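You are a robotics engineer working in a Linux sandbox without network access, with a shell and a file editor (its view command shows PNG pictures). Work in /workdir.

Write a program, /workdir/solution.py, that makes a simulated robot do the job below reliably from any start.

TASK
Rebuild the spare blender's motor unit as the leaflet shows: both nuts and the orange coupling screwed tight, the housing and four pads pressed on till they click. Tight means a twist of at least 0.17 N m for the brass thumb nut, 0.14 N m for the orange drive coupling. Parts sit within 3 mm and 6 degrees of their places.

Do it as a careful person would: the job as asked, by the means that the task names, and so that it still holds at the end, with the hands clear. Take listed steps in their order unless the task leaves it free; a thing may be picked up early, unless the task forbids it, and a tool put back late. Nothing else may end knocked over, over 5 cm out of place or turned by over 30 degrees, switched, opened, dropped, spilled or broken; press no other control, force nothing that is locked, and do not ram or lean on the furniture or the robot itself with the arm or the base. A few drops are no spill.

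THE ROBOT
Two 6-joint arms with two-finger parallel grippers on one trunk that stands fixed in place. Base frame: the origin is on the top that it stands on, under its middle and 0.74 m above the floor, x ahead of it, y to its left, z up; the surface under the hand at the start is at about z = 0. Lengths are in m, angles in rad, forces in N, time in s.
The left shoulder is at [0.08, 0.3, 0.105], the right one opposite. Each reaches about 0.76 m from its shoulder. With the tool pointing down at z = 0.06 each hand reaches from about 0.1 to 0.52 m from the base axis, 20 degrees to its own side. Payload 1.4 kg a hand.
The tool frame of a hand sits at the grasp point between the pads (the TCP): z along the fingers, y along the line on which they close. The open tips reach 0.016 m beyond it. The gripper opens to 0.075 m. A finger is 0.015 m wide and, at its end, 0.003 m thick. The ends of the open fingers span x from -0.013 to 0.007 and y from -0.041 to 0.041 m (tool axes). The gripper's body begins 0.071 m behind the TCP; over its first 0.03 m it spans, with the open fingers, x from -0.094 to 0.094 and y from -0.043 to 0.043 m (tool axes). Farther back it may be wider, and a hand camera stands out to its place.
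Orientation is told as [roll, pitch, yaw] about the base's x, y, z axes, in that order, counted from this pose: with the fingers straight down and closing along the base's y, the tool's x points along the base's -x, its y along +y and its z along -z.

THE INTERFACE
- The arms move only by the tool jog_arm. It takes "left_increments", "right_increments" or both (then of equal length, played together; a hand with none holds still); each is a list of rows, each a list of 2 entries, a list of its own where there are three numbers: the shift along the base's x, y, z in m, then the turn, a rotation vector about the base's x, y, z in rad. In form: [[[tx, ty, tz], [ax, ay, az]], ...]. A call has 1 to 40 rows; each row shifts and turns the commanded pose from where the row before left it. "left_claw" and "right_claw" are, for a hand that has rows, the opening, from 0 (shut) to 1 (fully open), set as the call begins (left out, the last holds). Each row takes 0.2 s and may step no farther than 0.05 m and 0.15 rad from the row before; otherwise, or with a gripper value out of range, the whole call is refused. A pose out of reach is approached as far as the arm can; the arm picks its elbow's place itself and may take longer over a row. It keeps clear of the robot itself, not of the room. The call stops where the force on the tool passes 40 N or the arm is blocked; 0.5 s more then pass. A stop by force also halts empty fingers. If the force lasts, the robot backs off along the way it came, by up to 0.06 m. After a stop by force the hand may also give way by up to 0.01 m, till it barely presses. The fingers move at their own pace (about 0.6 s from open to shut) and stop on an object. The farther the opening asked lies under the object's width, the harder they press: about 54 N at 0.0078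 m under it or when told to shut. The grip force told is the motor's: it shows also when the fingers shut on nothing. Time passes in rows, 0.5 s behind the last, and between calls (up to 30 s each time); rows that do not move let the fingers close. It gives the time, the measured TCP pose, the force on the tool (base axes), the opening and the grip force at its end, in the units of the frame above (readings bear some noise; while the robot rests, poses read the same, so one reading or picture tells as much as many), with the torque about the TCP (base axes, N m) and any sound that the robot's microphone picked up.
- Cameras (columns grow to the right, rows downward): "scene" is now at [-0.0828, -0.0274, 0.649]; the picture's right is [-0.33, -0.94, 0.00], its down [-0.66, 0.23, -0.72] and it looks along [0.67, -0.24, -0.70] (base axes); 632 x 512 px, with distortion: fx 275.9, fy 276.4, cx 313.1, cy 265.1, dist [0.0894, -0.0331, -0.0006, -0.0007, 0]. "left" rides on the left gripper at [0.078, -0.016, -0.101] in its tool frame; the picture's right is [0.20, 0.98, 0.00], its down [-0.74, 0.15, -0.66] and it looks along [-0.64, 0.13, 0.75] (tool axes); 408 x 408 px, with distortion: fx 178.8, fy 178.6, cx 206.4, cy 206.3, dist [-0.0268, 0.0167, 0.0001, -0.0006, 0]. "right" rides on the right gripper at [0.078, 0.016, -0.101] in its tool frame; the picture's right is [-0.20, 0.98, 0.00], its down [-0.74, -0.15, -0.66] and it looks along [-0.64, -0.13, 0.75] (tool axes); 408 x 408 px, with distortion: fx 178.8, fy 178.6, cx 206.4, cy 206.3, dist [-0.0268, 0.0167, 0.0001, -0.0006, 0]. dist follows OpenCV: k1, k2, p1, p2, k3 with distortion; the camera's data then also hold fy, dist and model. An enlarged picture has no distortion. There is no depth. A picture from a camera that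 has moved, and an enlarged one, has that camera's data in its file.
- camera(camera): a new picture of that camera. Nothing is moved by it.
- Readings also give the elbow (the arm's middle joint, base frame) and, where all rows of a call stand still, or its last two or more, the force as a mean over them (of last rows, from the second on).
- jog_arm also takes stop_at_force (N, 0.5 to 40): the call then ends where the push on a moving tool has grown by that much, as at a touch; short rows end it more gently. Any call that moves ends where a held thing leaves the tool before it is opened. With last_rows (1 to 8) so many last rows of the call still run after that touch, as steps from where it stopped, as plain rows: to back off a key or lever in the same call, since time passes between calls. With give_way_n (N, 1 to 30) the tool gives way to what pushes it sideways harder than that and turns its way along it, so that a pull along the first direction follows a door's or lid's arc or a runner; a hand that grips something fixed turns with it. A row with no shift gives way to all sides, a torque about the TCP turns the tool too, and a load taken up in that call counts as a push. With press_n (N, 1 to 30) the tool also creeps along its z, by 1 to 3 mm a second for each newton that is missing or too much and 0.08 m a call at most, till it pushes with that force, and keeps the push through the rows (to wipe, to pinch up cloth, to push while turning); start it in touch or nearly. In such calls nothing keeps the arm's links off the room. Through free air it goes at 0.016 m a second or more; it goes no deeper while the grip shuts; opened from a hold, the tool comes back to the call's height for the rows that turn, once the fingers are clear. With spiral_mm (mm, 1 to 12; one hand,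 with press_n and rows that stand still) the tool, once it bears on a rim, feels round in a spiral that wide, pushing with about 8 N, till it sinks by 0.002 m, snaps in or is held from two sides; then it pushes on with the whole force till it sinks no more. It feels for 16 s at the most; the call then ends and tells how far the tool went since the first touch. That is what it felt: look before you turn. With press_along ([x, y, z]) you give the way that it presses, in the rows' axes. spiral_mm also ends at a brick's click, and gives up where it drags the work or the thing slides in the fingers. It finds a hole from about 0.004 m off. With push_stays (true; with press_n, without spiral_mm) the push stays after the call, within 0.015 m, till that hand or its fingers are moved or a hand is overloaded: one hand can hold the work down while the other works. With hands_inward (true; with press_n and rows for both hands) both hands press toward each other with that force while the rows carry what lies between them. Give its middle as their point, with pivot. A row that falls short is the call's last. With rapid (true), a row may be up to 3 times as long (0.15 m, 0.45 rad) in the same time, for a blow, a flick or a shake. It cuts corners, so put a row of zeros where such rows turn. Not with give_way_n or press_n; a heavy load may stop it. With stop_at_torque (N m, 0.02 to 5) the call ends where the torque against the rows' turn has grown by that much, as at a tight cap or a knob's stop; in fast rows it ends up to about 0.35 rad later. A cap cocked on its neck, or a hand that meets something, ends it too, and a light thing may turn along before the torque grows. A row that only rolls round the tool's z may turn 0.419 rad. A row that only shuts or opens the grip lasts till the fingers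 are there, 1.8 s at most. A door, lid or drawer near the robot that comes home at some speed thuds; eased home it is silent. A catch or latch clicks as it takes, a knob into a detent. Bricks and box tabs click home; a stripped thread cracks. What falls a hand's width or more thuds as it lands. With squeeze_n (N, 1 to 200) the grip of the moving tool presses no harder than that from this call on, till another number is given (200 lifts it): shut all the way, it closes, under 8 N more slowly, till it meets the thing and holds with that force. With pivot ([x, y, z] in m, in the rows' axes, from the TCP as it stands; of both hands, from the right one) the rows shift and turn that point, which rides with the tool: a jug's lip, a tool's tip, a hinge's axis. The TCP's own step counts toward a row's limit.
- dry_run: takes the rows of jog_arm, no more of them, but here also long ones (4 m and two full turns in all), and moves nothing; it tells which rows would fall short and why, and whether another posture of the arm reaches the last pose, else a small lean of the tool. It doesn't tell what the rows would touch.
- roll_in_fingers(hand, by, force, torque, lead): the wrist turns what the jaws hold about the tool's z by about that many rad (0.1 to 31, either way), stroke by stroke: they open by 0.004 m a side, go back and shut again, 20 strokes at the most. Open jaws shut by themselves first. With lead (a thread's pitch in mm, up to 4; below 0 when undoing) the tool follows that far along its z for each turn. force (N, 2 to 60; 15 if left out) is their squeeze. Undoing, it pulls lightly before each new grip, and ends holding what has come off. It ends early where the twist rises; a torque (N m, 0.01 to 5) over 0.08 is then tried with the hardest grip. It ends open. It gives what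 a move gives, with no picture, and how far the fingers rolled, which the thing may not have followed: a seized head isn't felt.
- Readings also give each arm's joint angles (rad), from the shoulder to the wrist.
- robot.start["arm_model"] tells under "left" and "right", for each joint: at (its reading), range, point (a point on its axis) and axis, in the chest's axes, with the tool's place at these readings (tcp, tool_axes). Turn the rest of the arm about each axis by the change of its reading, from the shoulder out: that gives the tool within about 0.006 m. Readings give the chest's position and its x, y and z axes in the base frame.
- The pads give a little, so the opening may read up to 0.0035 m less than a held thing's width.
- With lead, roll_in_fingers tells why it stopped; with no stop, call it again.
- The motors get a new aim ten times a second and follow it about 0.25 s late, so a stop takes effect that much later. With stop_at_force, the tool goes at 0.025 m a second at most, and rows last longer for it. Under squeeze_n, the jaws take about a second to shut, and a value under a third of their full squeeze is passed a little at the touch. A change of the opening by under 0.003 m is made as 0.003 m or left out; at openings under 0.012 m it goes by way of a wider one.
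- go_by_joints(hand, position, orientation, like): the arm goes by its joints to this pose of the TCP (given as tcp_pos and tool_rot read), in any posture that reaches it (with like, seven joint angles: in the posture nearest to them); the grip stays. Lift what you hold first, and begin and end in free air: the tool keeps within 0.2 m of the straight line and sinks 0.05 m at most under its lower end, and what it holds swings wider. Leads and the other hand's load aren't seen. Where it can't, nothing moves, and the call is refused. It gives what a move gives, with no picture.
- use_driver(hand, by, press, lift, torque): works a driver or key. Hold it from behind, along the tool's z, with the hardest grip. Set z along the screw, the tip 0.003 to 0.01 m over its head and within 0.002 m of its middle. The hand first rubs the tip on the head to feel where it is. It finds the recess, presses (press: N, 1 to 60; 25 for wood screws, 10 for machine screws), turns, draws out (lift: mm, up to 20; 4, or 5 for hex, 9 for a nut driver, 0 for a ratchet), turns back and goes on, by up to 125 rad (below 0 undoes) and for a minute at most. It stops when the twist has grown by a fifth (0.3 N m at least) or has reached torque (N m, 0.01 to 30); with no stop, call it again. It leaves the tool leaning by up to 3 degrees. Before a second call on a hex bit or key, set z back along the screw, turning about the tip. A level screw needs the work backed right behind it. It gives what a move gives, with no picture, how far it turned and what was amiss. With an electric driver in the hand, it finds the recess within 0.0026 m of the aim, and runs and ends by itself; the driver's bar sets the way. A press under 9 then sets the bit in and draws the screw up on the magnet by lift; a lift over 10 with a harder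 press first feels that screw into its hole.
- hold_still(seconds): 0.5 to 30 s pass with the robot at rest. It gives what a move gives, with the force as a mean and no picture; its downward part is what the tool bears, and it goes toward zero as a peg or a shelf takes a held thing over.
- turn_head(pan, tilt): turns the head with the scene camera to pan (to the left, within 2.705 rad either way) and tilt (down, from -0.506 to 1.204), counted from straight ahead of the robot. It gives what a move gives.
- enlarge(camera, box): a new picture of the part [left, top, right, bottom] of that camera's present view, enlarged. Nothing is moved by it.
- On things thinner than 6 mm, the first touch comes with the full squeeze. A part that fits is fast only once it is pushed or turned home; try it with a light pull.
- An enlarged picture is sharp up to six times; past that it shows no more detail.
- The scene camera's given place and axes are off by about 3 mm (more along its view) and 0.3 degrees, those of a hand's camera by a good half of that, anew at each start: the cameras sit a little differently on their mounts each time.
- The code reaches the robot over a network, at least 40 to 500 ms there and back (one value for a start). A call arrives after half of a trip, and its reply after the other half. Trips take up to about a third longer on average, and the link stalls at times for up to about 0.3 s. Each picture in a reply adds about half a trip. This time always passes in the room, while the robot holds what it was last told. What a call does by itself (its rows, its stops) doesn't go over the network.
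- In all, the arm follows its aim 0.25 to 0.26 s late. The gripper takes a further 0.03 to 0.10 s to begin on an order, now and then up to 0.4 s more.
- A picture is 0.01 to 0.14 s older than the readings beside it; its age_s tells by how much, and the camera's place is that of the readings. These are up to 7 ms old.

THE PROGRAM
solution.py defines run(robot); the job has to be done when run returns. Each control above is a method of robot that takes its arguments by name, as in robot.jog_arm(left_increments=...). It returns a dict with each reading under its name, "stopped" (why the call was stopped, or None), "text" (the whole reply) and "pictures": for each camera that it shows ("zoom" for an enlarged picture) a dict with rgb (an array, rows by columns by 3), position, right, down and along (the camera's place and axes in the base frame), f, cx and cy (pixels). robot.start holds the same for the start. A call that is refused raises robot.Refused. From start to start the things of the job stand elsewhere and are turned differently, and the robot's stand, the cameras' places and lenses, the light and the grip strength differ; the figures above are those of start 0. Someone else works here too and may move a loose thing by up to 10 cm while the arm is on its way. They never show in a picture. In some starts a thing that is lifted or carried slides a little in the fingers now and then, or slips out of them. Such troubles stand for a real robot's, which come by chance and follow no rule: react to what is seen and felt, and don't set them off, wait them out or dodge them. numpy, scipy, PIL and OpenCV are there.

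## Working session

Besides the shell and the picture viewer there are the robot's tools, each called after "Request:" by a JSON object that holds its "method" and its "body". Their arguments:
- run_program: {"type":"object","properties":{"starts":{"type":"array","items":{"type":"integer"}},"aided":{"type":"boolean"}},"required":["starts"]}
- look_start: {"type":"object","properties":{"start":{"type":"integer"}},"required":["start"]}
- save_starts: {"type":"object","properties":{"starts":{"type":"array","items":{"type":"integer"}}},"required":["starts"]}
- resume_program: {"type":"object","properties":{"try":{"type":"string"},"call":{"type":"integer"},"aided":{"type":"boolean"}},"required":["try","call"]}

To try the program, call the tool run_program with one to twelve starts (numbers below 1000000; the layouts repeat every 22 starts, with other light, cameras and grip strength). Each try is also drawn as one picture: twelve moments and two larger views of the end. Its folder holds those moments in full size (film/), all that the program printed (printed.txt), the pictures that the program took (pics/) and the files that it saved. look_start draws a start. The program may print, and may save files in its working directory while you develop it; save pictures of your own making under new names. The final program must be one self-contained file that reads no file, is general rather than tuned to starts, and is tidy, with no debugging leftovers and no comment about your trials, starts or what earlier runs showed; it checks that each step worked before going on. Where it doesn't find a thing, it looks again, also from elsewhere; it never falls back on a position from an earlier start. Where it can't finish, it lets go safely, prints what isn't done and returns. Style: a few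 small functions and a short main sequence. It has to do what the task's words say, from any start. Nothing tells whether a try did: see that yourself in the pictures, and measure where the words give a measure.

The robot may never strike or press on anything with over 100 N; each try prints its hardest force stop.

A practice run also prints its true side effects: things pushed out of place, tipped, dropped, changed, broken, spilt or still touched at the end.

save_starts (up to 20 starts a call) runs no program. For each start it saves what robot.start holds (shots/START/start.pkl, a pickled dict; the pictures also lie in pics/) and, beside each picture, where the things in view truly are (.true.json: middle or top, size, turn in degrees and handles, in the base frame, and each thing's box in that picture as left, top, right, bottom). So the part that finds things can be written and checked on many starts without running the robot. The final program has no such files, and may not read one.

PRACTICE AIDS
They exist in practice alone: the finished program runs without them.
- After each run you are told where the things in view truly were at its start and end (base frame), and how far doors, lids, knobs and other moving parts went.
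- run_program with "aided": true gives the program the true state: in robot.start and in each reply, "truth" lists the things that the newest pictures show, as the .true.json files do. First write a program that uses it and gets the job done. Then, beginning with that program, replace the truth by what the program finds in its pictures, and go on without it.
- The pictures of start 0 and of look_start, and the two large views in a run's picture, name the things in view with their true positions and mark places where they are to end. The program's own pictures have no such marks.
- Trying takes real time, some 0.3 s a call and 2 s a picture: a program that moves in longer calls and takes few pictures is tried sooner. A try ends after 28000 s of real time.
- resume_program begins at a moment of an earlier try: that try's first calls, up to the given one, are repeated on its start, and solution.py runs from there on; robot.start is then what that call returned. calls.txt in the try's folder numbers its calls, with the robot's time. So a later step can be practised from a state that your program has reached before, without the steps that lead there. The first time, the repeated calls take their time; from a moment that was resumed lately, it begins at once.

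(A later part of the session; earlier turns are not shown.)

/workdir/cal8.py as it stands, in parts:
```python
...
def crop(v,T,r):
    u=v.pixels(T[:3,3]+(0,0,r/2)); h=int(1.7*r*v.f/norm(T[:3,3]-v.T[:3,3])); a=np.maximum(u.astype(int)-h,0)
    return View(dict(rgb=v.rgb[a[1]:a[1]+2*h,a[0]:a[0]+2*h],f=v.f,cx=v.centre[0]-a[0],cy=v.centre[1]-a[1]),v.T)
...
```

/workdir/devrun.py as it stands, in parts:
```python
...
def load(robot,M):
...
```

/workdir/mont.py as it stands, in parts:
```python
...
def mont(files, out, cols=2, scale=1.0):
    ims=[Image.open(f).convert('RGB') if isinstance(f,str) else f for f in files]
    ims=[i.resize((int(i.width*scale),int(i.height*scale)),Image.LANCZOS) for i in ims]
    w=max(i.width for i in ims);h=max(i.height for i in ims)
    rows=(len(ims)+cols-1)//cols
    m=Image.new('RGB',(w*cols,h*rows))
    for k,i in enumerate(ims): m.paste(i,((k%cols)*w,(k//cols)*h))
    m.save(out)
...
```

Request:
{"method": "run_program", "body": {"starts": [113,114,116,117,118,119,120,121,122,123]}}

```text
start 113: the program ran to its end; ended at 1121 s after 730 calls; force stops 0; side effects: none; picture: runs/031_start113/film.png
truly, at the start (base frame, m): blender chassis middle [0.369, -0.218, 0.044], turned -76.0 degrees; speed switch block middle [0.343, 0.037, 0.029], turned -88.0 degrees; yellow capacitor middle [0.345, 0.117, 0.029], turned -88.0 degrees; red rubber mount middle [0.258, 0.184, 0.013], turned -88.0 degrees; red rubber mount middle [0.26, 0.124, 0.013], turned -88.0 degrees; red rubber mount middle [0.262, 0.064, 0.013], turned -88.0 degrees; red rubber mount middle [0.264, 0.004, 0.013], turned -88.0 degrees; blender motor middle [0.447, 0.061, 0.072], turned -88.0 degrees; blue cooling fan middle [0.447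, 0.201, 0.018], turned -88.0 degrees; cream seat ring middle [0.317, -0.463, 0.014], turned -97.0 degrees; brass thumb nut middle [0.341, 0.227, 0.015], turned -88.0 degrees; brass thumb nut middle [0.343, 0.172, 0.015], turned -88.0 degrees; cream housing middle [0.445, -0.49, 0.067], turned -97.0 degrees; grey jug pad middle [0.264, -0.41, 0.016], turned -97.0 degrees; grey jug pad middle [0.256, -0.47, 0.016], turned -97.0 degrees; grey jug pad middle [0.248, -0.529, 0.016], turned -97.0 degrees
truly, at the end (base frame, m): blender chassis middle [0.37, -0.218, 0.044], turned -76.0 degrees; speed switch block middle [0.301, -0.237, 0.035], turned -75.0 degrees; yellow capacitor middle [0.42, -0.206, 0.035], turned -152.0 degrees; blender motor middle [0.369, -0.218, 0.082], turned -76.0 degrees; blue cooling fan middle [0.368, -0.219, 0.101], turned -145.0 degrees; cream seat ring middle [0.369, -0.219, 0.124], turned -51.0 degrees; brass thumb nut middle [0.36, -0.268, 0.079], turned -179.0 degrees; brass thumb nut middle [0.379, -0.168, 0.079], turned 142.0 degrees; cream housing middle [0.37, -0.218, 0.073], turned -76.0 degrees; grey jug pad middle [0.401, -0.165, 0.126], turned -49.0 degrees; grey jug pad middle [0.338, -0.272, 0.126], turned -52.0 degrees; grey jug pad middle [0.423, -0.25, 0.126], turned -40.0 degrees; grey jug pad middle [0.316, -0.186, 0.126], turned -15.0 degrees; orange drive coupling middle [0.369, -0.218, 0.145], turned -123.0 degrees
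The nut is tight at a reading of 0.48 N m.
The nut is tight at a reading of 0.57 N m.
The coupling is tight at a reading of 0.48 N m.

start 114: the program ran to its end; ended at 1362 s after 908 calls; force stops 0; side effects: none; picture: runs/031_start114/film.png
truly, at the start (base frame, m): blender chassis middle [0.369, -0.205, 0.044], turned -71.0 degrees; speed switch block middle [0.345, 0.05, 0.029], turned -90.0 degrees; yellow capacitor middle [0.35, 0.13, 0.029], turned -90.0 degrees; red rubber mount middle [0.265, 0.2, 0.013], turned -90.0 degrees; red rubber mount middle [0.265, 0.14, 0.013], turned -90.0 degrees; red rubber mount middle [0.265, 0.08, 0.013], turned -90.0 degrees; red rubber mount middle [0.265, 0.02, 0.013], turned -90.0 degrees; blender motor middle [0.45, 0.07, 0.072], turned -90.0 degrees; blue cooling fan middle [0.455, 0.21, 0.018], turned -90.0 degrees; cream seat ring middle [0.317, -0.44, 0.014], turned -99.0 degrees; green washer middle [0.375, -0.611, 0.018], turned -99.0 degrees; brass thumb nut middle [0.35, 0.24, 0.015], turned -90.0 degrees; brass thumb nut middle [0.35, 0.185, 0.015], turned -90.0 degrees; cream housing middle [0.444, -0.47, 0.067], turned -99.0 degrees; grey jug pad middle [0.265, -0.386, 0.016], turned -99.0 degrees; grey jug pad middle [0.255, -0.445, 0.016], turned -99.0 degrees
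truly, at the end (base frame, m): blender chassis middle [0.369, -0.205, 0.044], turned -71.0 degrees; speed switch block middle [0.303, -0.229, 0.035], turned -71.0 degrees; yellow capacitor middle [0.417, -0.188, 0.035], turned 174.0 degrees; blender motor middle [0.369, -0.205, 0.082], turned -71.0 degrees; blue cooling fan middle [0.369, -0.205, 0.101], turned -146.0 degrees; cream seat ring middle [0.369, -0.206, 0.124], turned -53.0 degrees; brass thumb nut middle [0.363, -0.256, 0.079], turned 128.0 degrees; brass thumb nut middle [0.375, -0.155, 0.079], turned 143.0 degrees; cream housing middle [0.369, -0.205, 0.073], turned -71.0 degrees; grey jug pad middle [0.396, -0.149, 0.126], turned -53.0 degrees; grey jug pad middle [0.342, -0.261, 0.126], turned -56.0 degrees; grey jug pad middle [0.425, -0.232, 0.126], turned -45.0 degrees; grey jug pad middle [0.313, -0.178, 0.126], turned -19.0 degrees; orange drive coupling middle [0.369, -0.205, 0.145], turned -81.0 degrees; small teal t-shirt middle [0.373, 0.35, 0.039], its own corners (two of the hem, then the upper outer ends) [[0.363, 0.414, 0.005], [0.372, 0.357, 0.005], [0.263, 0.313, 0.005], [0.444, 0.402, 0.005]], the middle of its top edge [0.347, 0.303, 0.012], 16% lying open; washing basket middle [0.355, 0.355, 0.045], turned 180.0 degrees
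Looking again, as the nut slipped out of the fingers.
The nut is tight at a reading of 0.55 N m.
Looking again, as the nut is not where it was.
The nut is tight at a reading of 0.51 N m.
The coupling is tight at a reading of 0.43 N m.

start 116: the program ran to its end; ended at 1194 s after 773 calls; force stops 0; side effects: none; picture: runs/031_start116/film.png
truly, at the start (base frame, m): blender chassis middle [0.302, 0.103, 0.044], turned -101.0 degrees; speed switch block middle [0.292, 0.289, 0.029], turned -94.0 degrees; yellow capacitor middle [0.302, 0.368, 0.029], turned -94.0 degrees; red rubber mount middle [0.221, 0.444, 0.013], turned -94.0 degrees; red rubber mount middle [0.217, 0.384, 0.013], turned -94.0 degrees; red rubber mount middle [0.214, 0.324, 0.013], turned -94.0 degrees; red rubber mount middle [0.21, 0.264, 0.013], turned -94.0 degrees; blender motor middle [0.398, 0.302, 0.072], turned -94.0 degrees; blue cooling fan middle [0.412, 0.441, 0.018], turned -94.0 degrees; cream seat ring middle [0.28, -0.176, 0.014], turned -92.0 degrees; green washer middle [0.361, -0.339, 0.018], turned -92.0 degrees; brass thumb nut middle [0.309, 0.478, 0.015], turned -94.0 degrees; brass thumb nut middle [0.305, 0.423, 0.015], turned -94.0 degrees; cream housing middle [0.41, -0.19, 0.067], turned -92.0 degrees; grey jug pad middle [0.222, -0.13, 0.016], turned -92.0 degrees; grey jug pad middle [0.22, -0.19, 0.016], turned -92.0 degrees
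truly, at the end (base frame, m): blender chassis middle [0.314, 0.116, 0.044], turned -92.0 degrees; speed switch block middle [0.244, 0.118, 0.035], turned -90.0 degrees; yellow capacitor middle [0.367, 0.115, 0.035], turned -136.0 degrees; red rubber mount middle [0.294, 0.162, 0.063], turned -140.0 degrees; red rubber mount middle [0.335, 0.07, 0.063], turned 162.0 degrees; blender motor middle [0.314, 0.116, 0.082], turned -91.0 degrees; cream seat ring middle [0.314, 0.115, 0.124], turned -10.0 degrees; brass thumb nut middle [0.291, 0.07, 0.079], turned 142.0 degrees; brass thumb nut middle [0.338, 0.161, 0.079], turned -177.0 degrees; cream housing middle [0.314, 0.116, 0.073], turned -92.0 degrees; grey jug pad middle [0.359, 0.158, 0.126], turned -47.0 degrees; grey jug pad middle [0.269, 0.073, 0.126], turned -32.0 degrees; grey jug pad middle [0.357, 0.071, 0.126], turned 50.0 degrees; grey jug pad middle [0.271, 0.161, 0.126], turned 77.0 degrees; orange drive coupling middle [0.314, 0.116, 0.145], turned -32.0 degrees
The nut is tight at a reading of 0.42 N m.
The nut is tight at a reading of 0.53 N m.
The coupling is tight at a reading of 0.46 N m.

start 117: the program ran to its end; ended at 1118 s after 742 calls; force stops 0; side effects: none; picture: runs/031_start117/film.png
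truly, at the start (base frame, m): blender chassis middle [0.365, -0.214, 0.044], turned -102.0 degrees; speed switch block middle [0.366, 0.038, 0.029], turned -90.0 degrees; yellow capacitor middle [0.37, 0.118, 0.029], turned -90.0 degrees; red rubber mount middle [0.286, 0.188, 0.013], turned -90.0 degrees; red rubber mount middle [0.285, 0.128, 0.013], turned -90.0 degrees; red rubber mount middle [0.285, 0.068, 0.013], turned -90.0 degrees; red rubber mount middle [0.285, 0.008, 0.013], turned -90.0 degrees; blender motor middle [0.47, 0.058, 0.072], turned -90.0 degrees; blue cooling fan middle [0.476, 0.198, 0.018], turned -90.0 degrees; cream seat ring middle [0.317, -0.433, 0.014], turned -85.0 degrees; green washer middle [0.414, -0.586, 0.018], turned -85.0 degrees; brass thumb nut middle [0.371, 0.228, 0.015], turned -90.0 degrees; brass thumb nut middle [0.37, 0.173, 0.015], turned -90.0 degrees; cream housing middle [0.447, -0.433, 0.067], turned -85.0 degrees; grey jug pad middle [0.253, -0.393, 0.016], turned -85.0 degrees; grey jug pad middle [0.258, -0.453, 0.016], turned -85.0 degrees
truly, at the end (base frame, m): blender chassis middle [0.365, -0.214, 0.044], turned -102.0 degrees; speed switch block middle [0.296, -0.2, 0.035], turned -102.0 degrees; yellow capacitor middle [0.416, -0.225, 0.035], turned 168.0 degrees; blender motor middle [0.364, -0.215, 0.082], turned -102.0 degrees; blue cooling fan middle [0.364, -0.214, 0.101], turned 146.0 degrees; cream seat ring middle [0.365, -0.215, 0.124], turned -41.0 degrees; brass thumb nut middle [0.334, -0.255, 0.079], turned -179.0 degrees; brass thumb nut middle [0.396, -0.174, 0.079], turned 133.0 degrees; cream housing middle [0.365, -0.214, 0.073], turned -102.0 degrees; grey jug pad middle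 [0.417, -0.181, 0.126], turned -41.0 degrees; grey jug pad middle [0.313, -0.248, 0.126], turned -38.0 degrees; grey jug pad middle [0.399, -0.267, 0.126], turned -34.0 degrees; grey jug pad middle [0.331, -0.162, 0.126], turned -7.0 degrees; orange drive coupling middle [0.364, -0.215, 0.145], turned -77.0 degrees
The nut is tight at a reading of 0.58 N m.
The nut is tight at a reading of 0.76 N m.
The coupling is tight at a reading of 0.62 N m.

start 118: the program ran to its end; ended at 1417 s after 851 calls; force stops 0; side effects: none; picture: runs/031_start118/film.png
truly, at the start (base frame, m): blender chassis middle [0.378, -0.211, 0.044], turned -116.0 degrees; speed switch block middle [0.347, 0.046, 0.029], turned -89.0 degrees; yellow capacitor middle [0.35, 0.126, 0.029], turned -89.0 degrees; red rubber mount middle [0.265, 0.195, 0.013], turned -89.0 degrees; red rubber mount middle [0.265, 0.135, 0.013], turned -89.0 degrees; red rubber mount middle [0.266, 0.075, 0.013], turned -89.0 degrees; red rubber mount middle [0.267, 0.015, 0.013], turned -89.0 degrees; blender motor middle [0.451, 0.067, 0.072], turned -89.0 degrees; blue cooling fan middle [0.455, 0.207, 0.018], turned -89.0 degrees; cream seat ring middle [0.313, -0.451, 0.014], turned -94.0 degrees; green washer middle [0.386, -0.616, 0.018], turned -94.0 degrees; brass thumb nut middle [0.349, 0.236, 0.015], turned -89.0 degrees; brass thumb nut middle [0.35, 0.181, 0.015], turned -89.0 degrees; cream housing middle [0.442, -0.47, 0.067], turned -94.0 degrees; grey jug pad middle [0.257, -0.401, 0.016], turned -94.0 degrees; grey jug pad middle [0.252, -0.461, 0.016], turned -94.0 degrees
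truly, at the end (base frame, m): blender chassis middle [0.378, -0.211, 0.044], turned -116.0 degrees; speed switch block middle [0.314, -0.18, 0.035], turned -116.0 degrees; yellow capacitor middle [0.424, -0.234, 0.035], turned 170.0 degrees; blender motor middle [0.377, -0.211, 0.082], turned -116.0 degrees; blue cooling fan middle [0.376, -0.21, 0.101], turned 145.0 degrees; cream seat ring middle [0.377, -0.212, 0.124], turned -49.0 degrees; brass thumb nut middle [0.338, -0.242, 0.079], turned -162.0 degrees; brass thumb nut middle [0.418, -0.179, 0.079], turned 148.0 degrees; cream housing middle [0.378, -0.211, 0.073], turned -116.0 degrees; grey jug pad middle [0.437, -0.191, 0.126], turned -53.0 degrees; grey jug pad middle [0.319, -0.231, 0.126], turned -44.0 degrees; grey jug pad middle [0.398, -0.27, 0.126], turned -40.0 degrees; grey jug pad middle [0.358, -0.152, 0.126], turned -11.0 degrees; orange drive coupling middle [0.377, -0.211, 0.145], turned -83.0 degrees
The nut is tight at a reading of 0.46 N m.
The nut is tight at a reading of 0.66 N m.
The coupling is tight at a reading of 0.52 N m.

start 119: the program ran to its end; ended at 1235 s after 738 calls; force stops 0; side effects: none; picture: runs/031_start119/film.png
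truly, at the start (base frame, m): blender chassis middle [0.347, -0.209, 0.044], turned -102.0 degrees; speed switch block middle [0.356, 0.046, 0.029], turned -91.0 degrees; yellow capacitor middle [0.361, 0.126, 0.029], turned -91.0 degrees; red rubber mount middle [0.278, 0.197, 0.013], turned -91.0 degrees; red rubber mount middle [0.277, 0.137, 0.013], turned -91.0 degrees; red rubber mount middle [0.276, 0.077, 0.013], turned -91.0 degrees; red rubber mount middle [0.275, 0.017, 0.013], turned -91.0 degrees; blender motor middle [0.461, 0.064, 0.072], turned -91.0 degrees; blue cooling fan middle [0.468, 0.204, 0.018], turned -91.0 degrees; cream seat ring middle [0.309, -0.421, 0.014], turned -92.0 degrees; green washer middle [0.388, -0.584, 0.018], turned -92.0 degrees; brass thumb nut middle [0.363, 0.236, 0.015], turned -91.0 degrees; brass thumb nut middle [0.362, 0.181, 0.015], turned -91.0 degrees; cream housing middle [0.439, -0.436, 0.067], turned -92.0 degrees; grey jug pad middle [0.251, -0.373, 0.016], turned -92.0 degrees; grey jug pad middle [0.249, -0.433, 0.016], turned -92.0 degrees
truly, at the end (base frame, m): blender chassis middle [0.347, -0.209, 0.044], turned -102.0 degrees; speed switch block middle [0.278, -0.195, 0.035], turned -102.0 degrees; yellow capacitor middle [0.398, -0.22, 0.035], turned 170.0 degrees; blender motor middle [0.347, -0.209, 0.082], turned -102.0 degrees; blue cooling fan middle [0.347, -0.21, 0.101], turned -145.0 degrees; cream seat ring middle [0.347, -0.209, 0.124], turned -50.0 degrees; brass thumb nut middle [0.316, -0.25, 0.079], turned -147.0 degrees; brass thumb nut middle [0.378, -0.168, 0.079], turned 135.0 degrees; cream housing middle [0.347, -0.209, 0.073], turned -102.0 degrees; grey jug pad middle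 [0.399, -0.175, 0.126], turned -17.0 degrees; grey jug pad middle [0.294, -0.243, 0.126], turned -44.0 degrees; grey jug pad middle [0.381, -0.261, 0.126], turned -41.0 degrees; grey jug pad middle [0.313, -0.157, 0.126], turned -10.0 degrees; orange drive coupling middle [0.347, -0.209, 0.145], turned -38.0 degrees; small teal t-shirt middle [0.372, 0.349, 0.04], its own corners (two of the hem, then the upper outer ends) [[0.363, 0.414, 0.005], [0.372, 0.356, 0.006], [0.263, 0.313, 0.005], [0.444, 0.402, 0.005]], the middle of its top edge [0.347, 0.303, 0.012], 16% lying open
The nut is tight at a reading of 0.50 N m.
The nut is tight at a reading of 0.42 N m.
The coupling is tight at a reading of 0.54 N m.

start 120: the program ran to its end; ended at 1474 s after 780 calls; force stops 0; side effects: none; picture: runs/031_start120/film.png
truly, at the start (base frame, m): blender chassis middle [0.369, -0.221, 0.044], turned -99.0 degrees; speed switch block middle [0.362, 0.049, 0.029], turned -90.0 degrees; yellow capacitor middle [0.366, 0.129, 0.029], turned -90.0 degrees; red rubber mount middle [0.281, 0.199, 0.013], turned -90.0 degrees; red rubber mount middle [0.281, 0.139, 0.013], turned -90.0 degrees; red rubber mount middle [0.281, 0.079, 0.013], turned -90.0 degrees; red rubber mount middle [0.281, 0.019, 0.013], turned -90.0 degrees; blender motor middle [0.466, 0.069, 0.072], turned -90.0 degrees; blue cooling fan middle [0.471, 0.209, 0.018], turned -90.0 degrees; cream seat ring middle [0.302, -0.445, 0.014], turned -93.0 degrees; brass thumb nut middle [0.366, 0.239, 0.015], turned -90.0 degrees; brass thumb nut middle [0.366, 0.184, 0.015], turned -90.0 degrees; cream housing middle [0.431, -0.461, 0.067], turned -93.0 degrees; grey jug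 pad middle [0.244, -0.397, 0.016], turned -93.0 degrees; grey jug pad middle [0.241, -0.457, 0.016], turned -93.0 degrees; grey jug pad middle [0.238, -0.517, 0.016], turned -93.0 degrees
truly, at the end (base frame, m): blender chassis middle [0.369, -0.221, 0.044], turned -99.0 degrees; speed switch block middle [0.3, -0.21, 0.035], turned -99.0 degrees; yellow capacitor middle [0.42, -0.229, 0.035], turned 168.0 degrees; blender motor middle [0.368, -0.221, 0.082], turned -100.0 degrees; blue cooling fan middle [0.368, -0.221, 0.101], turned 138.0 degrees; cream seat ring middle [0.369, -0.221, 0.124], turned -48.0 degrees; brass thumb nut middle [0.34, -0.263, 0.079], turned 144.0 degrees; brass thumb nut middle [0.398, -0.179, 0.079], turned 145.0 degrees; cream housing middle [0.369, -0.221, 0.073], turned -100.0 degrees; grey jug pad middle [0.42, -0.185, 0.126], turned -47.0 degrees; grey jug pad middle [0.318, -0.257, 0.126], turned -44.0 degrees; grey jug pad middle [0.405, -0.271, 0.126], turned -36.0 degrees; grey jug pad middle [0.333, -0.17, 0.126], turned -9.0 degrees; orange drive coupling middle [0.368, -0.221, 0.145], turned -76.0 degrees; small teal t-shirt middle [0.372, 0.349, 0.04], its own corners (two of the hem, then the upper outer ends) [[0.363, 0.414, 0.005], [0.372, 0.356, 0.005], [0.263, 0.313, 0.005], [0.444, 0.402, 0.005]], the middle of its top edge [0.347, 0.303, 0.012], 16% lying open
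Looking again, as the mount is not where it was.
The nut is tight at a reading of 0.53 N m.
The nut is tight at a reading of 0.49 N m.
The coupling is tight at a reading of 0.42 N m.

start 121: the program ran to its end; ended at 1403 s after 972 calls; force stops 0; side effects: none; picture: runs/031_start121/film.png
truly, at the start (base frame, m): blender chassis middle [0.355, 0.068, 0.044], turned -88.0 degrees; speed switch block middle [0.345, 0.25, 0.029], turned -90.0 degrees; yellow capacitor middle [0.35, 0.33, 0.029], turned -90.0 degrees; red rubber mount middle [0.265, 0.4, 0.013], turned -90.0 degrees; red rubber mount middle [0.265, 0.34, 0.013], turned -90.0 degrees; red rubber mount middle [0.265, 0.28, 0.013], turned -90.0 degrees; red rubber mount middle [0.265, 0.22, 0.013], turned -90.0 degrees; blender motor middle [0.45, 0.27, 0.072], turned -90.0 degrees; blue cooling fan middle [0.455, 0.41, 0.018], turned -90.0 degrees; cream seat ring middle [0.311, -0.214, 0.014], turned -86.0 degrees; green washer middle [0.408, -0.367, 0.018], turned -86.0 degrees; brass thumb nut middle [0.35, 0.44, 0.015], turned -90.0 degrees; brass thumb nut middle [0.35, 0.385, 0.015], turned -90.0 degrees; cream housing middle [0.442, -0.214, 0.067], turned -86.0 degrees; grey jug pad middle [0.248, -0.174, 0.016], turned -86.0 degrees; grey jug pad middle [0.253, -0.233, 0.016], turned -86.0 degrees
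truly, at the end (base frame, m): blender chassis middle [0.355, 0.068, 0.044], turned -88.0 degrees; speed switch block middle [0.284, 0.065, 0.035], turned -87.0 degrees; yellow capacitor middle [0.407, 0.071, 0.035], turned -130.0 degrees; red rubber mount middle [0.332, 0.114, 0.063], turned -135.0 degrees; red rubber mount middle [0.378, 0.024, 0.063], turned -154.0 degrees; blender motor middle [0.356, 0.069, 0.082], turned -88.0 degrees; blue cooling fan middle [0.356, 0.07, 0.101], turned -146.0 degrees; cream seat ring middle [0.356, 0.069, 0.124], turned -1.0 degrees; brass thumb nut middle [0.335, 0.021, 0.079], turned 138.0 degrees; brass thumb nut middle [0.375, 0.115, 0.079], turned -171.0 degrees; cream housing middle [0.355, 0.068, 0.073], turned -88.0 degrees; grey jug pad middle [0.398, 0.114, 0.126], turned -57.0 degrees; grey jug pad middle [0.313, 0.023, 0.126], turned -7.0 degrees; grey jug pad middle [0.401, 0.026, 0.126], turned 23.0 degrees; grey jug pad middle [0.31, 0.111, 0.126], turned 36.0 degrees; orange drive coupling middle [0.356, 0.069, 0.145], turned -18.0 degrees
The nut is tight at a reading of 0.63 N m.
The nut is tight at a reading of 0.61 N m.
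The coupling is tight at a reading of 0.54 N m.

start 122: the program ran to its end; ended at 1046 s after 700 calls; force stops 0; side effects: none; picture: runs/031_start122/film.png
truly, at the start (base frame, m): blender chassis middle [0.364, -0.207, 0.044], turned -88.0 degrees; speed switch block middle [0.347, 0.029, 0.029], turned -89.0 degrees; yellow capacitor middle [0.349, 0.109, 0.029], turned -89.0 degrees; red rubber mount middle [0.263, 0.177, 0.013], turned -89.0 degrees; red rubber mount middle [0.264, 0.117, 0.013], turned -89.0 degrees; red rubber mount middle [0.266, 0.057, 0.013], turned -89.0 degrees; red rubber mount middle [0.267, -0.003, 0.013], turned -89.0 degrees; blender motor middle [0.451, 0.051, 0.072], turned -89.0 degrees; blue cooling fan middle [0.452, 0.191, 0.018], turned -89.0 degrees; cream seat ring middle [0.326, -0.429, 0.014], turned -92.0 degrees; green washer middle [0.404, -0.593, 0.018], turned -92.0 degrees; brass thumb nut middle [0.347, 0.219, 0.015], turned -89.0 degrees; brass thumb nut middle [0.348, 0.164, 0.015], turned -89.0 degrees; cream housing middle [0.455, -0.445, 0.067], turned -92.0 degrees; grey jug pad middle [0.268, -0.382, 0.016], turned -92.0 degrees; grey jug pad middle [0.265, -0.442, 0.016], turned -92.0 degrees
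truly, at the end (base frame, m): blender chassis middle [0.365, -0.207, 0.044], turned -88.0 degrees; speed switch block middle [0.294, -0.21, 0.035], turned -88.0 degrees; yellow capacitor middle [0.416, -0.205, 0.035], turned -129.0 degrees; blender motor middle [0.364, -0.207, 0.082], turned -88.0 degrees; blue cooling fan middle [0.364, -0.207, 0.101], turned -143.0 degrees; cream seat ring middle [0.364, -0.207, 0.124], turned -49.0 degrees; brass thumb nut middle [0.344, -0.253, 0.079], turned 178.0 degrees; brass thumb nut middle [0.385, -0.16, 0.079], turned 147.0 degrees; cream housing middle [0.365, -0.207, 0.073], turned -88.0 degrees; grey jug pad middle [0.407, -0.161, 0.126], turned -50.0 degrees; grey jug pad middle [0.322, -0.252, 0.126], turned -48.0 degrees; grey jug pad middle [0.41, -0.249, 0.126], turned -39.0 degrees; grey jug pad middle [0.319, -0.164, 0.126], turned -9.0 degrees; orange drive coupling middle [0.364, -0.207, 0.145], turned -81.0 degrees; small teal t-shirt middle [0.372, 0.349, 0.04], its own corners (two of the hem, then the upper outer ends) [[0.363, 0.414, 0.005], [0.372, 0.356, 0.005], [0.263, 0.313, 0.005], [0.444, 0.402, 0.005]], the middle of its top edge [0.347, 0.303, 0.012], 16% lying open; washing basket middle [0.355, 0.355, 0.045], turned 180.0 degrees
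The nut is tight at a reading of 0.47 N m.
The nut is tight at a reading of 0.55 N m.
The coupling is tight at a reading of 0.60 N m.

start 123: the program ran to its end; ended at 1318 s after 831 calls; force stops 0; side effects: none; picture: runs/031_start123/film.png
truly, at the start (base frame, m): blender chassis middle [0.376, -0.218, 0.044], turned -116.0 degrees; speed switch block middle [0.345, 0.05, 0.029], turned -90.0 degrees; yellow capacitor middle [0.35, 0.13, 0.029], turned -90.0 degrees; red rubber mount middle [0.265, 0.2, 0.013], turned -90.0 degrees; red rubber mount middle [0.265, 0.14, 0.013], turned -90.0 degrees; red rubber mount middle [0.265, 0.08, 0.013], turned -90.0 degrees; red rubber mount middle [0.265, 0.02, 0.013], turned -90.0 degrees; blender motor middle [0.45, 0.07, 0.072], turned -90.0 degrees; blue cooling fan middle [0.455, 0.21, 0.018], turned -90.0 degrees; cream seat ring middle [0.306, -0.439, 0.014], turned -86.0 degrees; green washer middle [0.401, -0.594, 0.018], turned -86.0 degrees; brass thumb nut middle [0.35, 0.24, 0.015], turned -90.0 degrees; brass thumb nut middle [0.35, 0.185, 0.015], turned -90.0 degrees; cream housing middle [0.436, -0.441, 0.067], turned -86.0 degrees; grey jug pad middle [0.243, -0.398, 0.016], turned -86.0 degrees; grey jug pad middle [0.247, -0.458, 0.016], turned -86.0 degrees
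truly, at the end (base frame, m): blender chassis middle [0.375, -0.218, 0.044], turned -116.0 degrees; speed switch block middle [0.311, -0.187, 0.035], turned -116.0 degrees; yellow capacitor middle [0.422, -0.241, 0.035], turned 170.0 degrees; blender motor middle [0.375, -0.217, 0.082], turned -116.0 degrees; blue cooling fan middle [0.374, -0.217, 0.101], turned 143.0 degrees; cream seat ring middle [0.375, -0.218, 0.124], turned -43.0 degrees; brass thumb nut middle [0.335, -0.249, 0.079], turned -160.0 degrees; brass thumb nut middle [0.415, -0.186, 0.079], turned 136.0 degrees; cream housing middle [0.375, -0.218, 0.073], turned -117.0 degrees; grey jug pad middle [0.434, -0.198, 0.126], turned -78.0 degrees; grey jug pad middle [0.316, -0.237, 0.126], turned -32.0 degrees; grey jug pad middle [0.395, -0.277, 0.126], turned -32.0 degrees; grey jug pad middle [0.356, -0.159, 0.126], turned -8.0 degrees; orange drive coupling middle [0.375, -0.217, 0.145], turned -76.0 degrees; small teal t-shirt middle [0.373, 0.35, 0.039], its own corners (two of the hem, then the upper outer ends) [[0.363, 0.414, 0.005], [0.372, 0.357, 0.005], [0.263, 0.313, 0.005], [0.444, 0.402, 0.005]], the middle of its top edge [0.347, 0.303, 0.012], 16% lying open; washing basket middle [0.355, 0.355, 0.045], turned 180.0 degrees
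The nut is tight at a reading of 0.45 N m.
Looking again, as the nut slipped out of the fingers.
The nut is tight at a reading of 0.54 N m.
The coupling is tight at a reading of 0.54 N m.
```

```bash
cd /workdir && cmp solution.py final_v031.py && echo same && ls runs | grep '^031' && ls runs/031_start114 && cat mont.py | head -30
```

```text
same
031_start113
031_start114
031_start116
031_start117
031_start118
031_start119
031_start120
031_start121
031_start122
031_start123
calls.txt
film
film.png
pics
printed.txt
solution.py
import sys
from PIL import Image
def mont(files, out, cols=2, scale=1.0):
    ims=[Image.open(f).convert('RGB') if isinstance(f,str) else f for f in files]
    ims=[i.resize((int(i.width*scale),int(i.height*scale)),Image.LANCZOS) for i in ims]
    w=max(i.width for i in ims);h=max(i.height for i in ims)
    rows=(len(ims)+cols-1)//cols
    m=Image.new('RGB',(w*cols,h*rows))
    for k,i in enumerate(ims): m.paste(i,((k%cols)*w,(k//cols)*h))
    m.save(out)
if __name__=='__main__':
    mont(sys.argv[4:],sys.argv[1],int(sys.argv[2]),float(sys.argv[3]))
```

View /workdir/runs/031_start116/film.png

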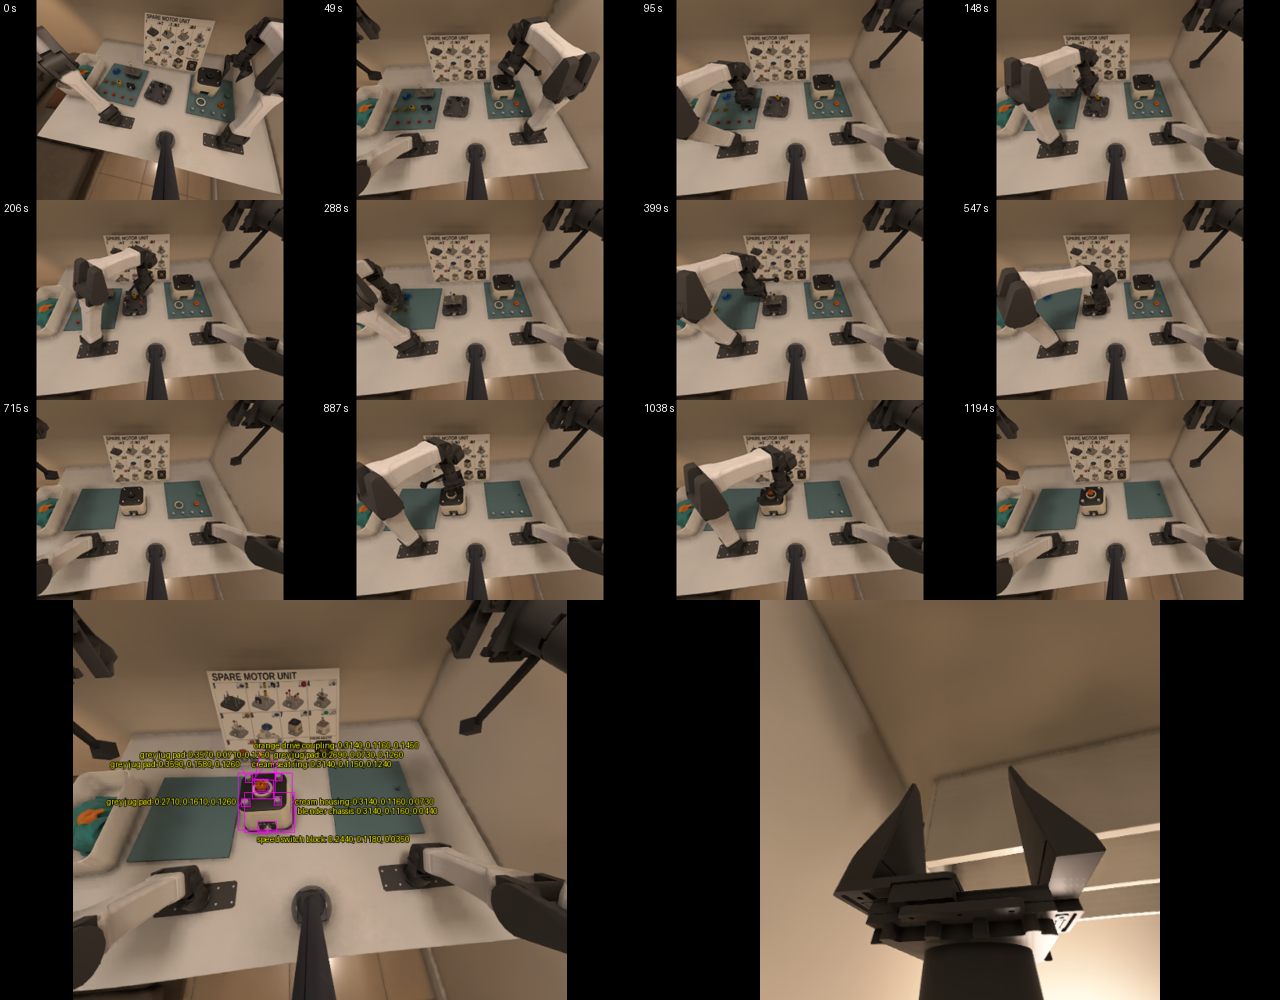

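```bash
cd /workdir && ls runs/031_start116/film; for d in runs/031_start*; do echo "=== $d"; cmp $d/solution.py solution.py; cat $d/printed.txt | cut -c1-200 | head -30; done
```

```text
00_0s.png
01_49s.png
02_95s.png
03_148s.png
04_206s.png
05_288s.png
06_399s.png
07_547s.png
08_715s.png
09_887s.png
10_1038s.png
11_1194s.png
=== runs/031_start113
The nut is tight at a reading of 0.48 N m.
The nut is tight at a reading of 0.57 N m.
The coupling is tight at a reading of 0.48 N m.
=== runs/031_start114
Looking again, as the nut slipped out of the fingers.
The nut is tight at a reading of 0.55 N m.
Looking again, as the nut is not where it was.
The nut is tight at a reading of 0.51 N m.
The coupling is tight at a reading of 0.43 N m.
=== runs/031_start116
The nut is tight at a reading of 0.42 N m.
The nut is tight at a reading of 0.53 N m.
The coupling is tight at a reading of 0.46 N m.
=== runs/031_start117
The nut is tight at a reading of 0.58 N m.
The nut is tight at a reading of 0.76 N m.
The coupling is tight at a reading of 0.62 N m.
=== runs/031_start118
The nut is tight at a reading of 0.46 N m.
The nut is tight at a reading of 0.66 N m.
The coupling is tight at a reading of 0.52 N m.
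=== runs/031_start119
The nut is tight at a reading of 0.50 N m.
The nut is tight at a reading of 0.42 N m.
The coupling is tight at a reading of 0.54 N m.
=== runs/031_start120
Looking again, as the mount is not where it was.
The nut is tight at a reading of 0.53 N m.
The nut is tight at a reading of 0.49 N m.
The coupling is tight at a reading of 0.42 N m.
=== runs/031_start121
The nut is tight at a reading of 0.63 N m.
The nut is tight at a reading of 0.61 N m.
The coupling is tight at a reading of 0.54 N m.
=== runs/031_start122
The nut is tight at a reading of 0.47 N m.
The nut is tight at a reading of 0.55 N m.
The coupling is tight at a reading of 0.60 N m.
=== runs/031_start123
The nut is tight at a reading of 0.45 N m.
Looking again, as the nut slipped out of the fingers.
The nut is tight at a reading of 0.54 N m.
The coupling is tight at a reading of 0.54 N m.
```

```bash
cd /workdir && python - <<'E'
from PIL import Image, ImageDraw
import glob
from mont import mont
ims=[]
for d in sorted(glob.glob('runs/031_start*')):
    f=sorted(glob.glob(d+'/film/*.png'))[-1]
    im=Image.open(f).convert('RGB')
    w,h=im.size
    im=im.crop((int(w*.12),int(h*.22),int(w*.88),int(h*.72))).resize((640,340),Image.LANCZOS)
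    ImageDraw.Draw(im).text((5,5),d[-3:],fill=(255,255,0))
    ims.append(im)
mont(ims,'/tmp/ends.png',2,1.0)
E
```

```text
(no output)
```

View /tmp/ends.png

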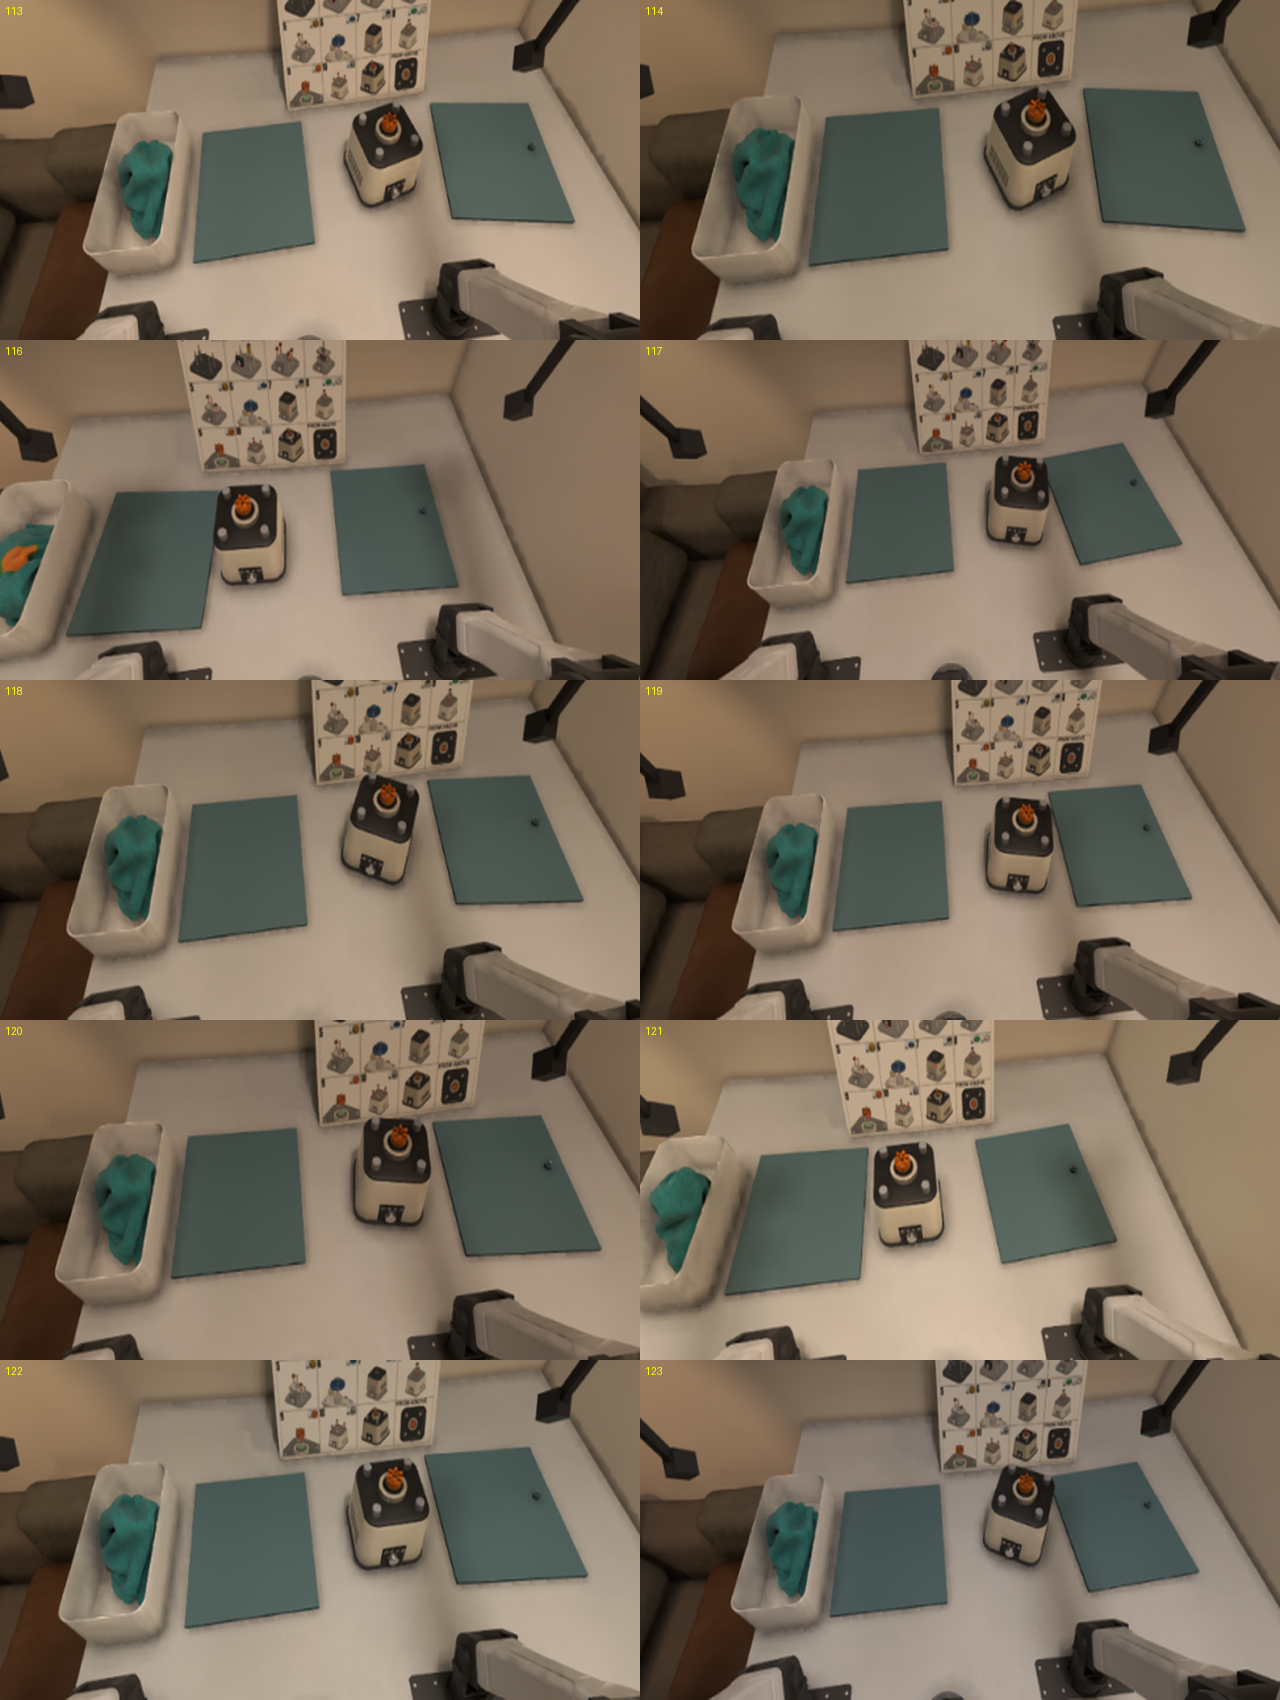

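```bash
cd /workdir && sed -n 1,75p solution.py; grep -n -i "peg\|washer\|stand\b\|seal" solution.py | head -30; f=$(ls shots/*/pics/*scene*.true.json 2>/dev/null | head -1); echo $f; python - <<E
import json
d=json.load(open("$f"))
things=d if isinstance(d,list) else d.get('things',d)
for t in things: print(str(t)[:170])
E
```

```text
"""Rebuilds the blender's motor unit: finds the parts by their edges, and fits them one by one as the leaflet shows."""
import contextlib
import functools
import itertools
import re

import cv2
import numpy as np
from scipy.spatial import ConvexHull
from scipy.spatial.transform import Rotation

cv2.setNumThreads(1)
MM = 0.001
DOWN = np.diag([-1.0, 1.0, -1.0])


class Trouble(Exception):
    """A step did not work."""


class Fall(Trouble):
    """A part has got away, and may lie anywhere and anyhow."""


# ---------------------------------------------------------------- poses

def turn(vector):
    return cv2.Rodrigues(np.array(vector, float))[0]


def turn_of(R):
    return Rotation.from_matrix(R).as_rotvec()


def pose(position=(0, 0, 0), R=np.eye(3)):
    T = np.eye(4)
    T[:3, :3], T[:3, 3] = R, position
    return T


def standing(x, y, z, yaw=0.0):
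    return pose((x, y, z), turn((0, 0, yaw)))


def pointing(position, yaw, tilt=0.0):
    """A tool pose: heading yaw, the fingers tilted forward from straight down."""
    return pose(position, turn((0, 0, yaw)) @ turn((0, -tilt, 0)) @ DOWN)


def raised(T, dz):
    return pose((0, 0, dz)) @ T


def yaw_of(T):
    return np.arctan2(T[1, 0] - T[0, 1], T[0, 0] + T[1, 1])


def upright(T, z=None):
    return standing(T[0, 3], T[1, 3], T[2, 3] if z is None else z, yaw_of(T))


def wrap(angle, period=2 * np.pi):
    return (angle + period / 2) % period - period / 2


def gap(A, B):
    """The shift and the turn, in base axes, that lead from pose A to pose B."""
    return np.r_[B[:3, 3] - A[:3, 3], turn_of(B[:3, :3] @ A[:3, :3].T)]


def apply(T, points):
    return points @ T[:3, :3].T + T[:3, 3]


inv, norm = np.linalg.inv, np.linalg.norm
379:PEGS = [(44 * a, 44 * b) for a, b in CORNERS]
380:PEG = [Solid(0, 0, 0.3, 6.6, 3.6, shows="bs"), hole(0, 0, 7.6, 2.6)]
413:    Solid(0, 0, 103.8, 118.5, 21), hole(0, 0, 118.5, 5.8), *[Solid(x, y, 103.8, 111.5, 3.5) for x, y in PEGS],
417:WASHER = Part("washer", tube(14, 4.3, 3.8), (-0.76, -0.56, -0.5), grip=(28, -2.2, 4), seats=[(0, 0, 132.5, 146)])
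423:           (-0.02, 0.04, -0.26), grip=(18, 4, 14), seats=[(x, y, 118.5, 125.5) for x, y in PEGS], squeeze=12)
424:PARTS = [CHASSIS, CAPACITOR, SWITCH, MOUNT, MOTOR, NUT, FAN, HOUSING, RING, WASHER, COUPLING, PAD]
425:REVERSIBLE = [MOUNT, RING, WASHER]  # both ends are alike
484:STAND = 0.008  # the washer waits on a stand
562:        T = view.slid(T, ground(T) + STAND * (part is WASHER))
897:    """The best way to stand a fallen thing up at the spot, or else to lay it down there: cost, pick, place, width."""
1187:GUIDES = {FAN: MOTOR, RING: HOUSING, WASHER: HOUSING, COUPLING: HOUSING, PAD: HOUSING}  # else the chassis
1279:        if first + second < cost - 0.25 and (thing.part is not WASHER or cost > 5):
1288:    """Find a part that is missing, and stand it up if it has fallen over."""
1324:WAITS = {NUT: 0.007, HOUSING: 0.003, WASHER: 0.005, COUPLING: 0.005, PAD: 0.002}  # over its seat, when let go
1366:            T, score = fit(view, PEG, self.goal, (0.002, 0.0003, 0.002, 0.002), 0.002, self.thing.bodies())
shots/0/pics/000_scene.true.json
{'name': 'blender chassis', 'centre': [0.353, -0.216, 0.044], 'size': [0.158, 0.158, 0.088], 'yaw': -78.0, 'tilt': 0, 'foot_top_z': [0.0, 0.088], 'box': [292, 280, 361, 3
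{'name': 'speed switch block', 'centre': [0.366, 0.033, 0.029], 'size': [0.05, 0.027, 0.042], 'yaw': -88.0, 'tilt': 0, 'foot_top_z': [0.008, 0.05], 'box': [222, 316, 246,
{'name': 'yellow capacitor', 'centre': [0.368, 0.113, 0.029], 'size': [0.022, 0.022, 0.042], 'yaw': -88.0, 'tilt': 0, 'foot_top_z': [0.008, 0.05], 'box': [195, 328, 209, 
{'name': 'red rubber mount', 'centre': [0.281, 0.18, 0.013], 'size': [0.018, 0.018, 0.01], 'yaw': -88.0, 'tilt': 0, 'foot_top_z': [0.008, 0.018], 'box': [169, 377, 179, 3
{'name': 'red rubber mount', 'centre': [0.283, 0.12, 0.013], 'size': [0.018, 0.018, 0.01], 'yaw': -88.0, 'tilt': 0, 'foot_top_z': [0.008, 0.018], 'box': [197, 367, 207, 3
{'name': 'red rubber mount', 'centre': [0.285, 0.06, 0.013], 'size': [0.018, 0.018, 0.01], 'yaw': -88.0, 'tilt': 0, 'foot_top_z': [0.008, 0.018], 'box': [224, 358, 234, 3
{'name': 'red rubber mount', 'centre': [0.287, 0.0, 0.013], 'size': [0.018, 0.018, 0.01], 'yaw': -88.0, 'tilt': 0, 'foot_top_z': [0.008, 0.018], 'box': [250, 349, 258, 35
{'name': 'blender motor', 'centre': [0.47, 0.056, 0.072], 'size': [0.112, 0.064, 0.128], 'yaw': -88.0, 'tilt': 0, 'foot_top_z': [0.008, 0.136], 'box': [195, 272, 242, 311
{'name': 'blue cooling fan', 'centre': [0.471, 0.196, 0.018], 'size': [0.058, 0.058, 0.019], 'yaw': -88.0, 'tilt': 0, 'foot_top_z': [0.008, 0.027], 'box': [156, 308, 181,
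{'name': 'cream seat ring', 'centre': [0.312, -0.442, 0.014], 'size': [0.058, 0.058, 0.012], 'yaw': -92.0, 'tilt': 0, 'foot_top_z': [0.008, 0.02], 'box': [393, 289, 415, 
{'name': 'green washer', 'centre': [0.393, -0.604, 0.018], 'size': [0.028, 0.028, 0.004], 'yaw': -92.0, 'tilt': 0, 'foot_top_z': [0.016, 0.02]}
{'name': 'brass thumb nut', 'centre': [0.365, 0.223, 0.015], 'size': [0.023, 0.023, 0.014], 'yaw': -88.0, 'tilt': 0, 'foot_top_z': [0.008, 0.022], 'box': [148, 349, 161, 
{'name': 'brass thumb nut', 'centre': [0.367, 0.168, 0.015], 'size': [0.023, 0.023, 0.014], 'yaw': -88.0, 'tilt': 0, 'foot_top_z': [0.008, 0.022], 'box': [174, 341, 186, 
{'name': 'cream housing', 'centre': [0.442, -0.455, 0.067], 'size': [0.15, 0.15, 0.118], 'yaw': -92.0, 'tilt': 0, 'foot_top_z': [0.008, 0.126], 'box': [356, 229, 420, 289
{'name': 'grey jug pad', 'centre': [0.253, -0.395, 0.016], 'size': [0.018, 0.018, 0.015], 'yaw': -92.0, 'tilt': 0, 'foot_top_z': [0.008, 0.023], 'box': [397, 314, 405, 32
{'name': 'grey jug pad', 'centre': [0.252, -0.455, 0.016], 'size': [0.018, 0.018, 0.015], 'yaw': -92.0, 'tilt': 0, 'foot_top_z': [0.008, 0.023], 'box': [417, 309, 424, 31
```

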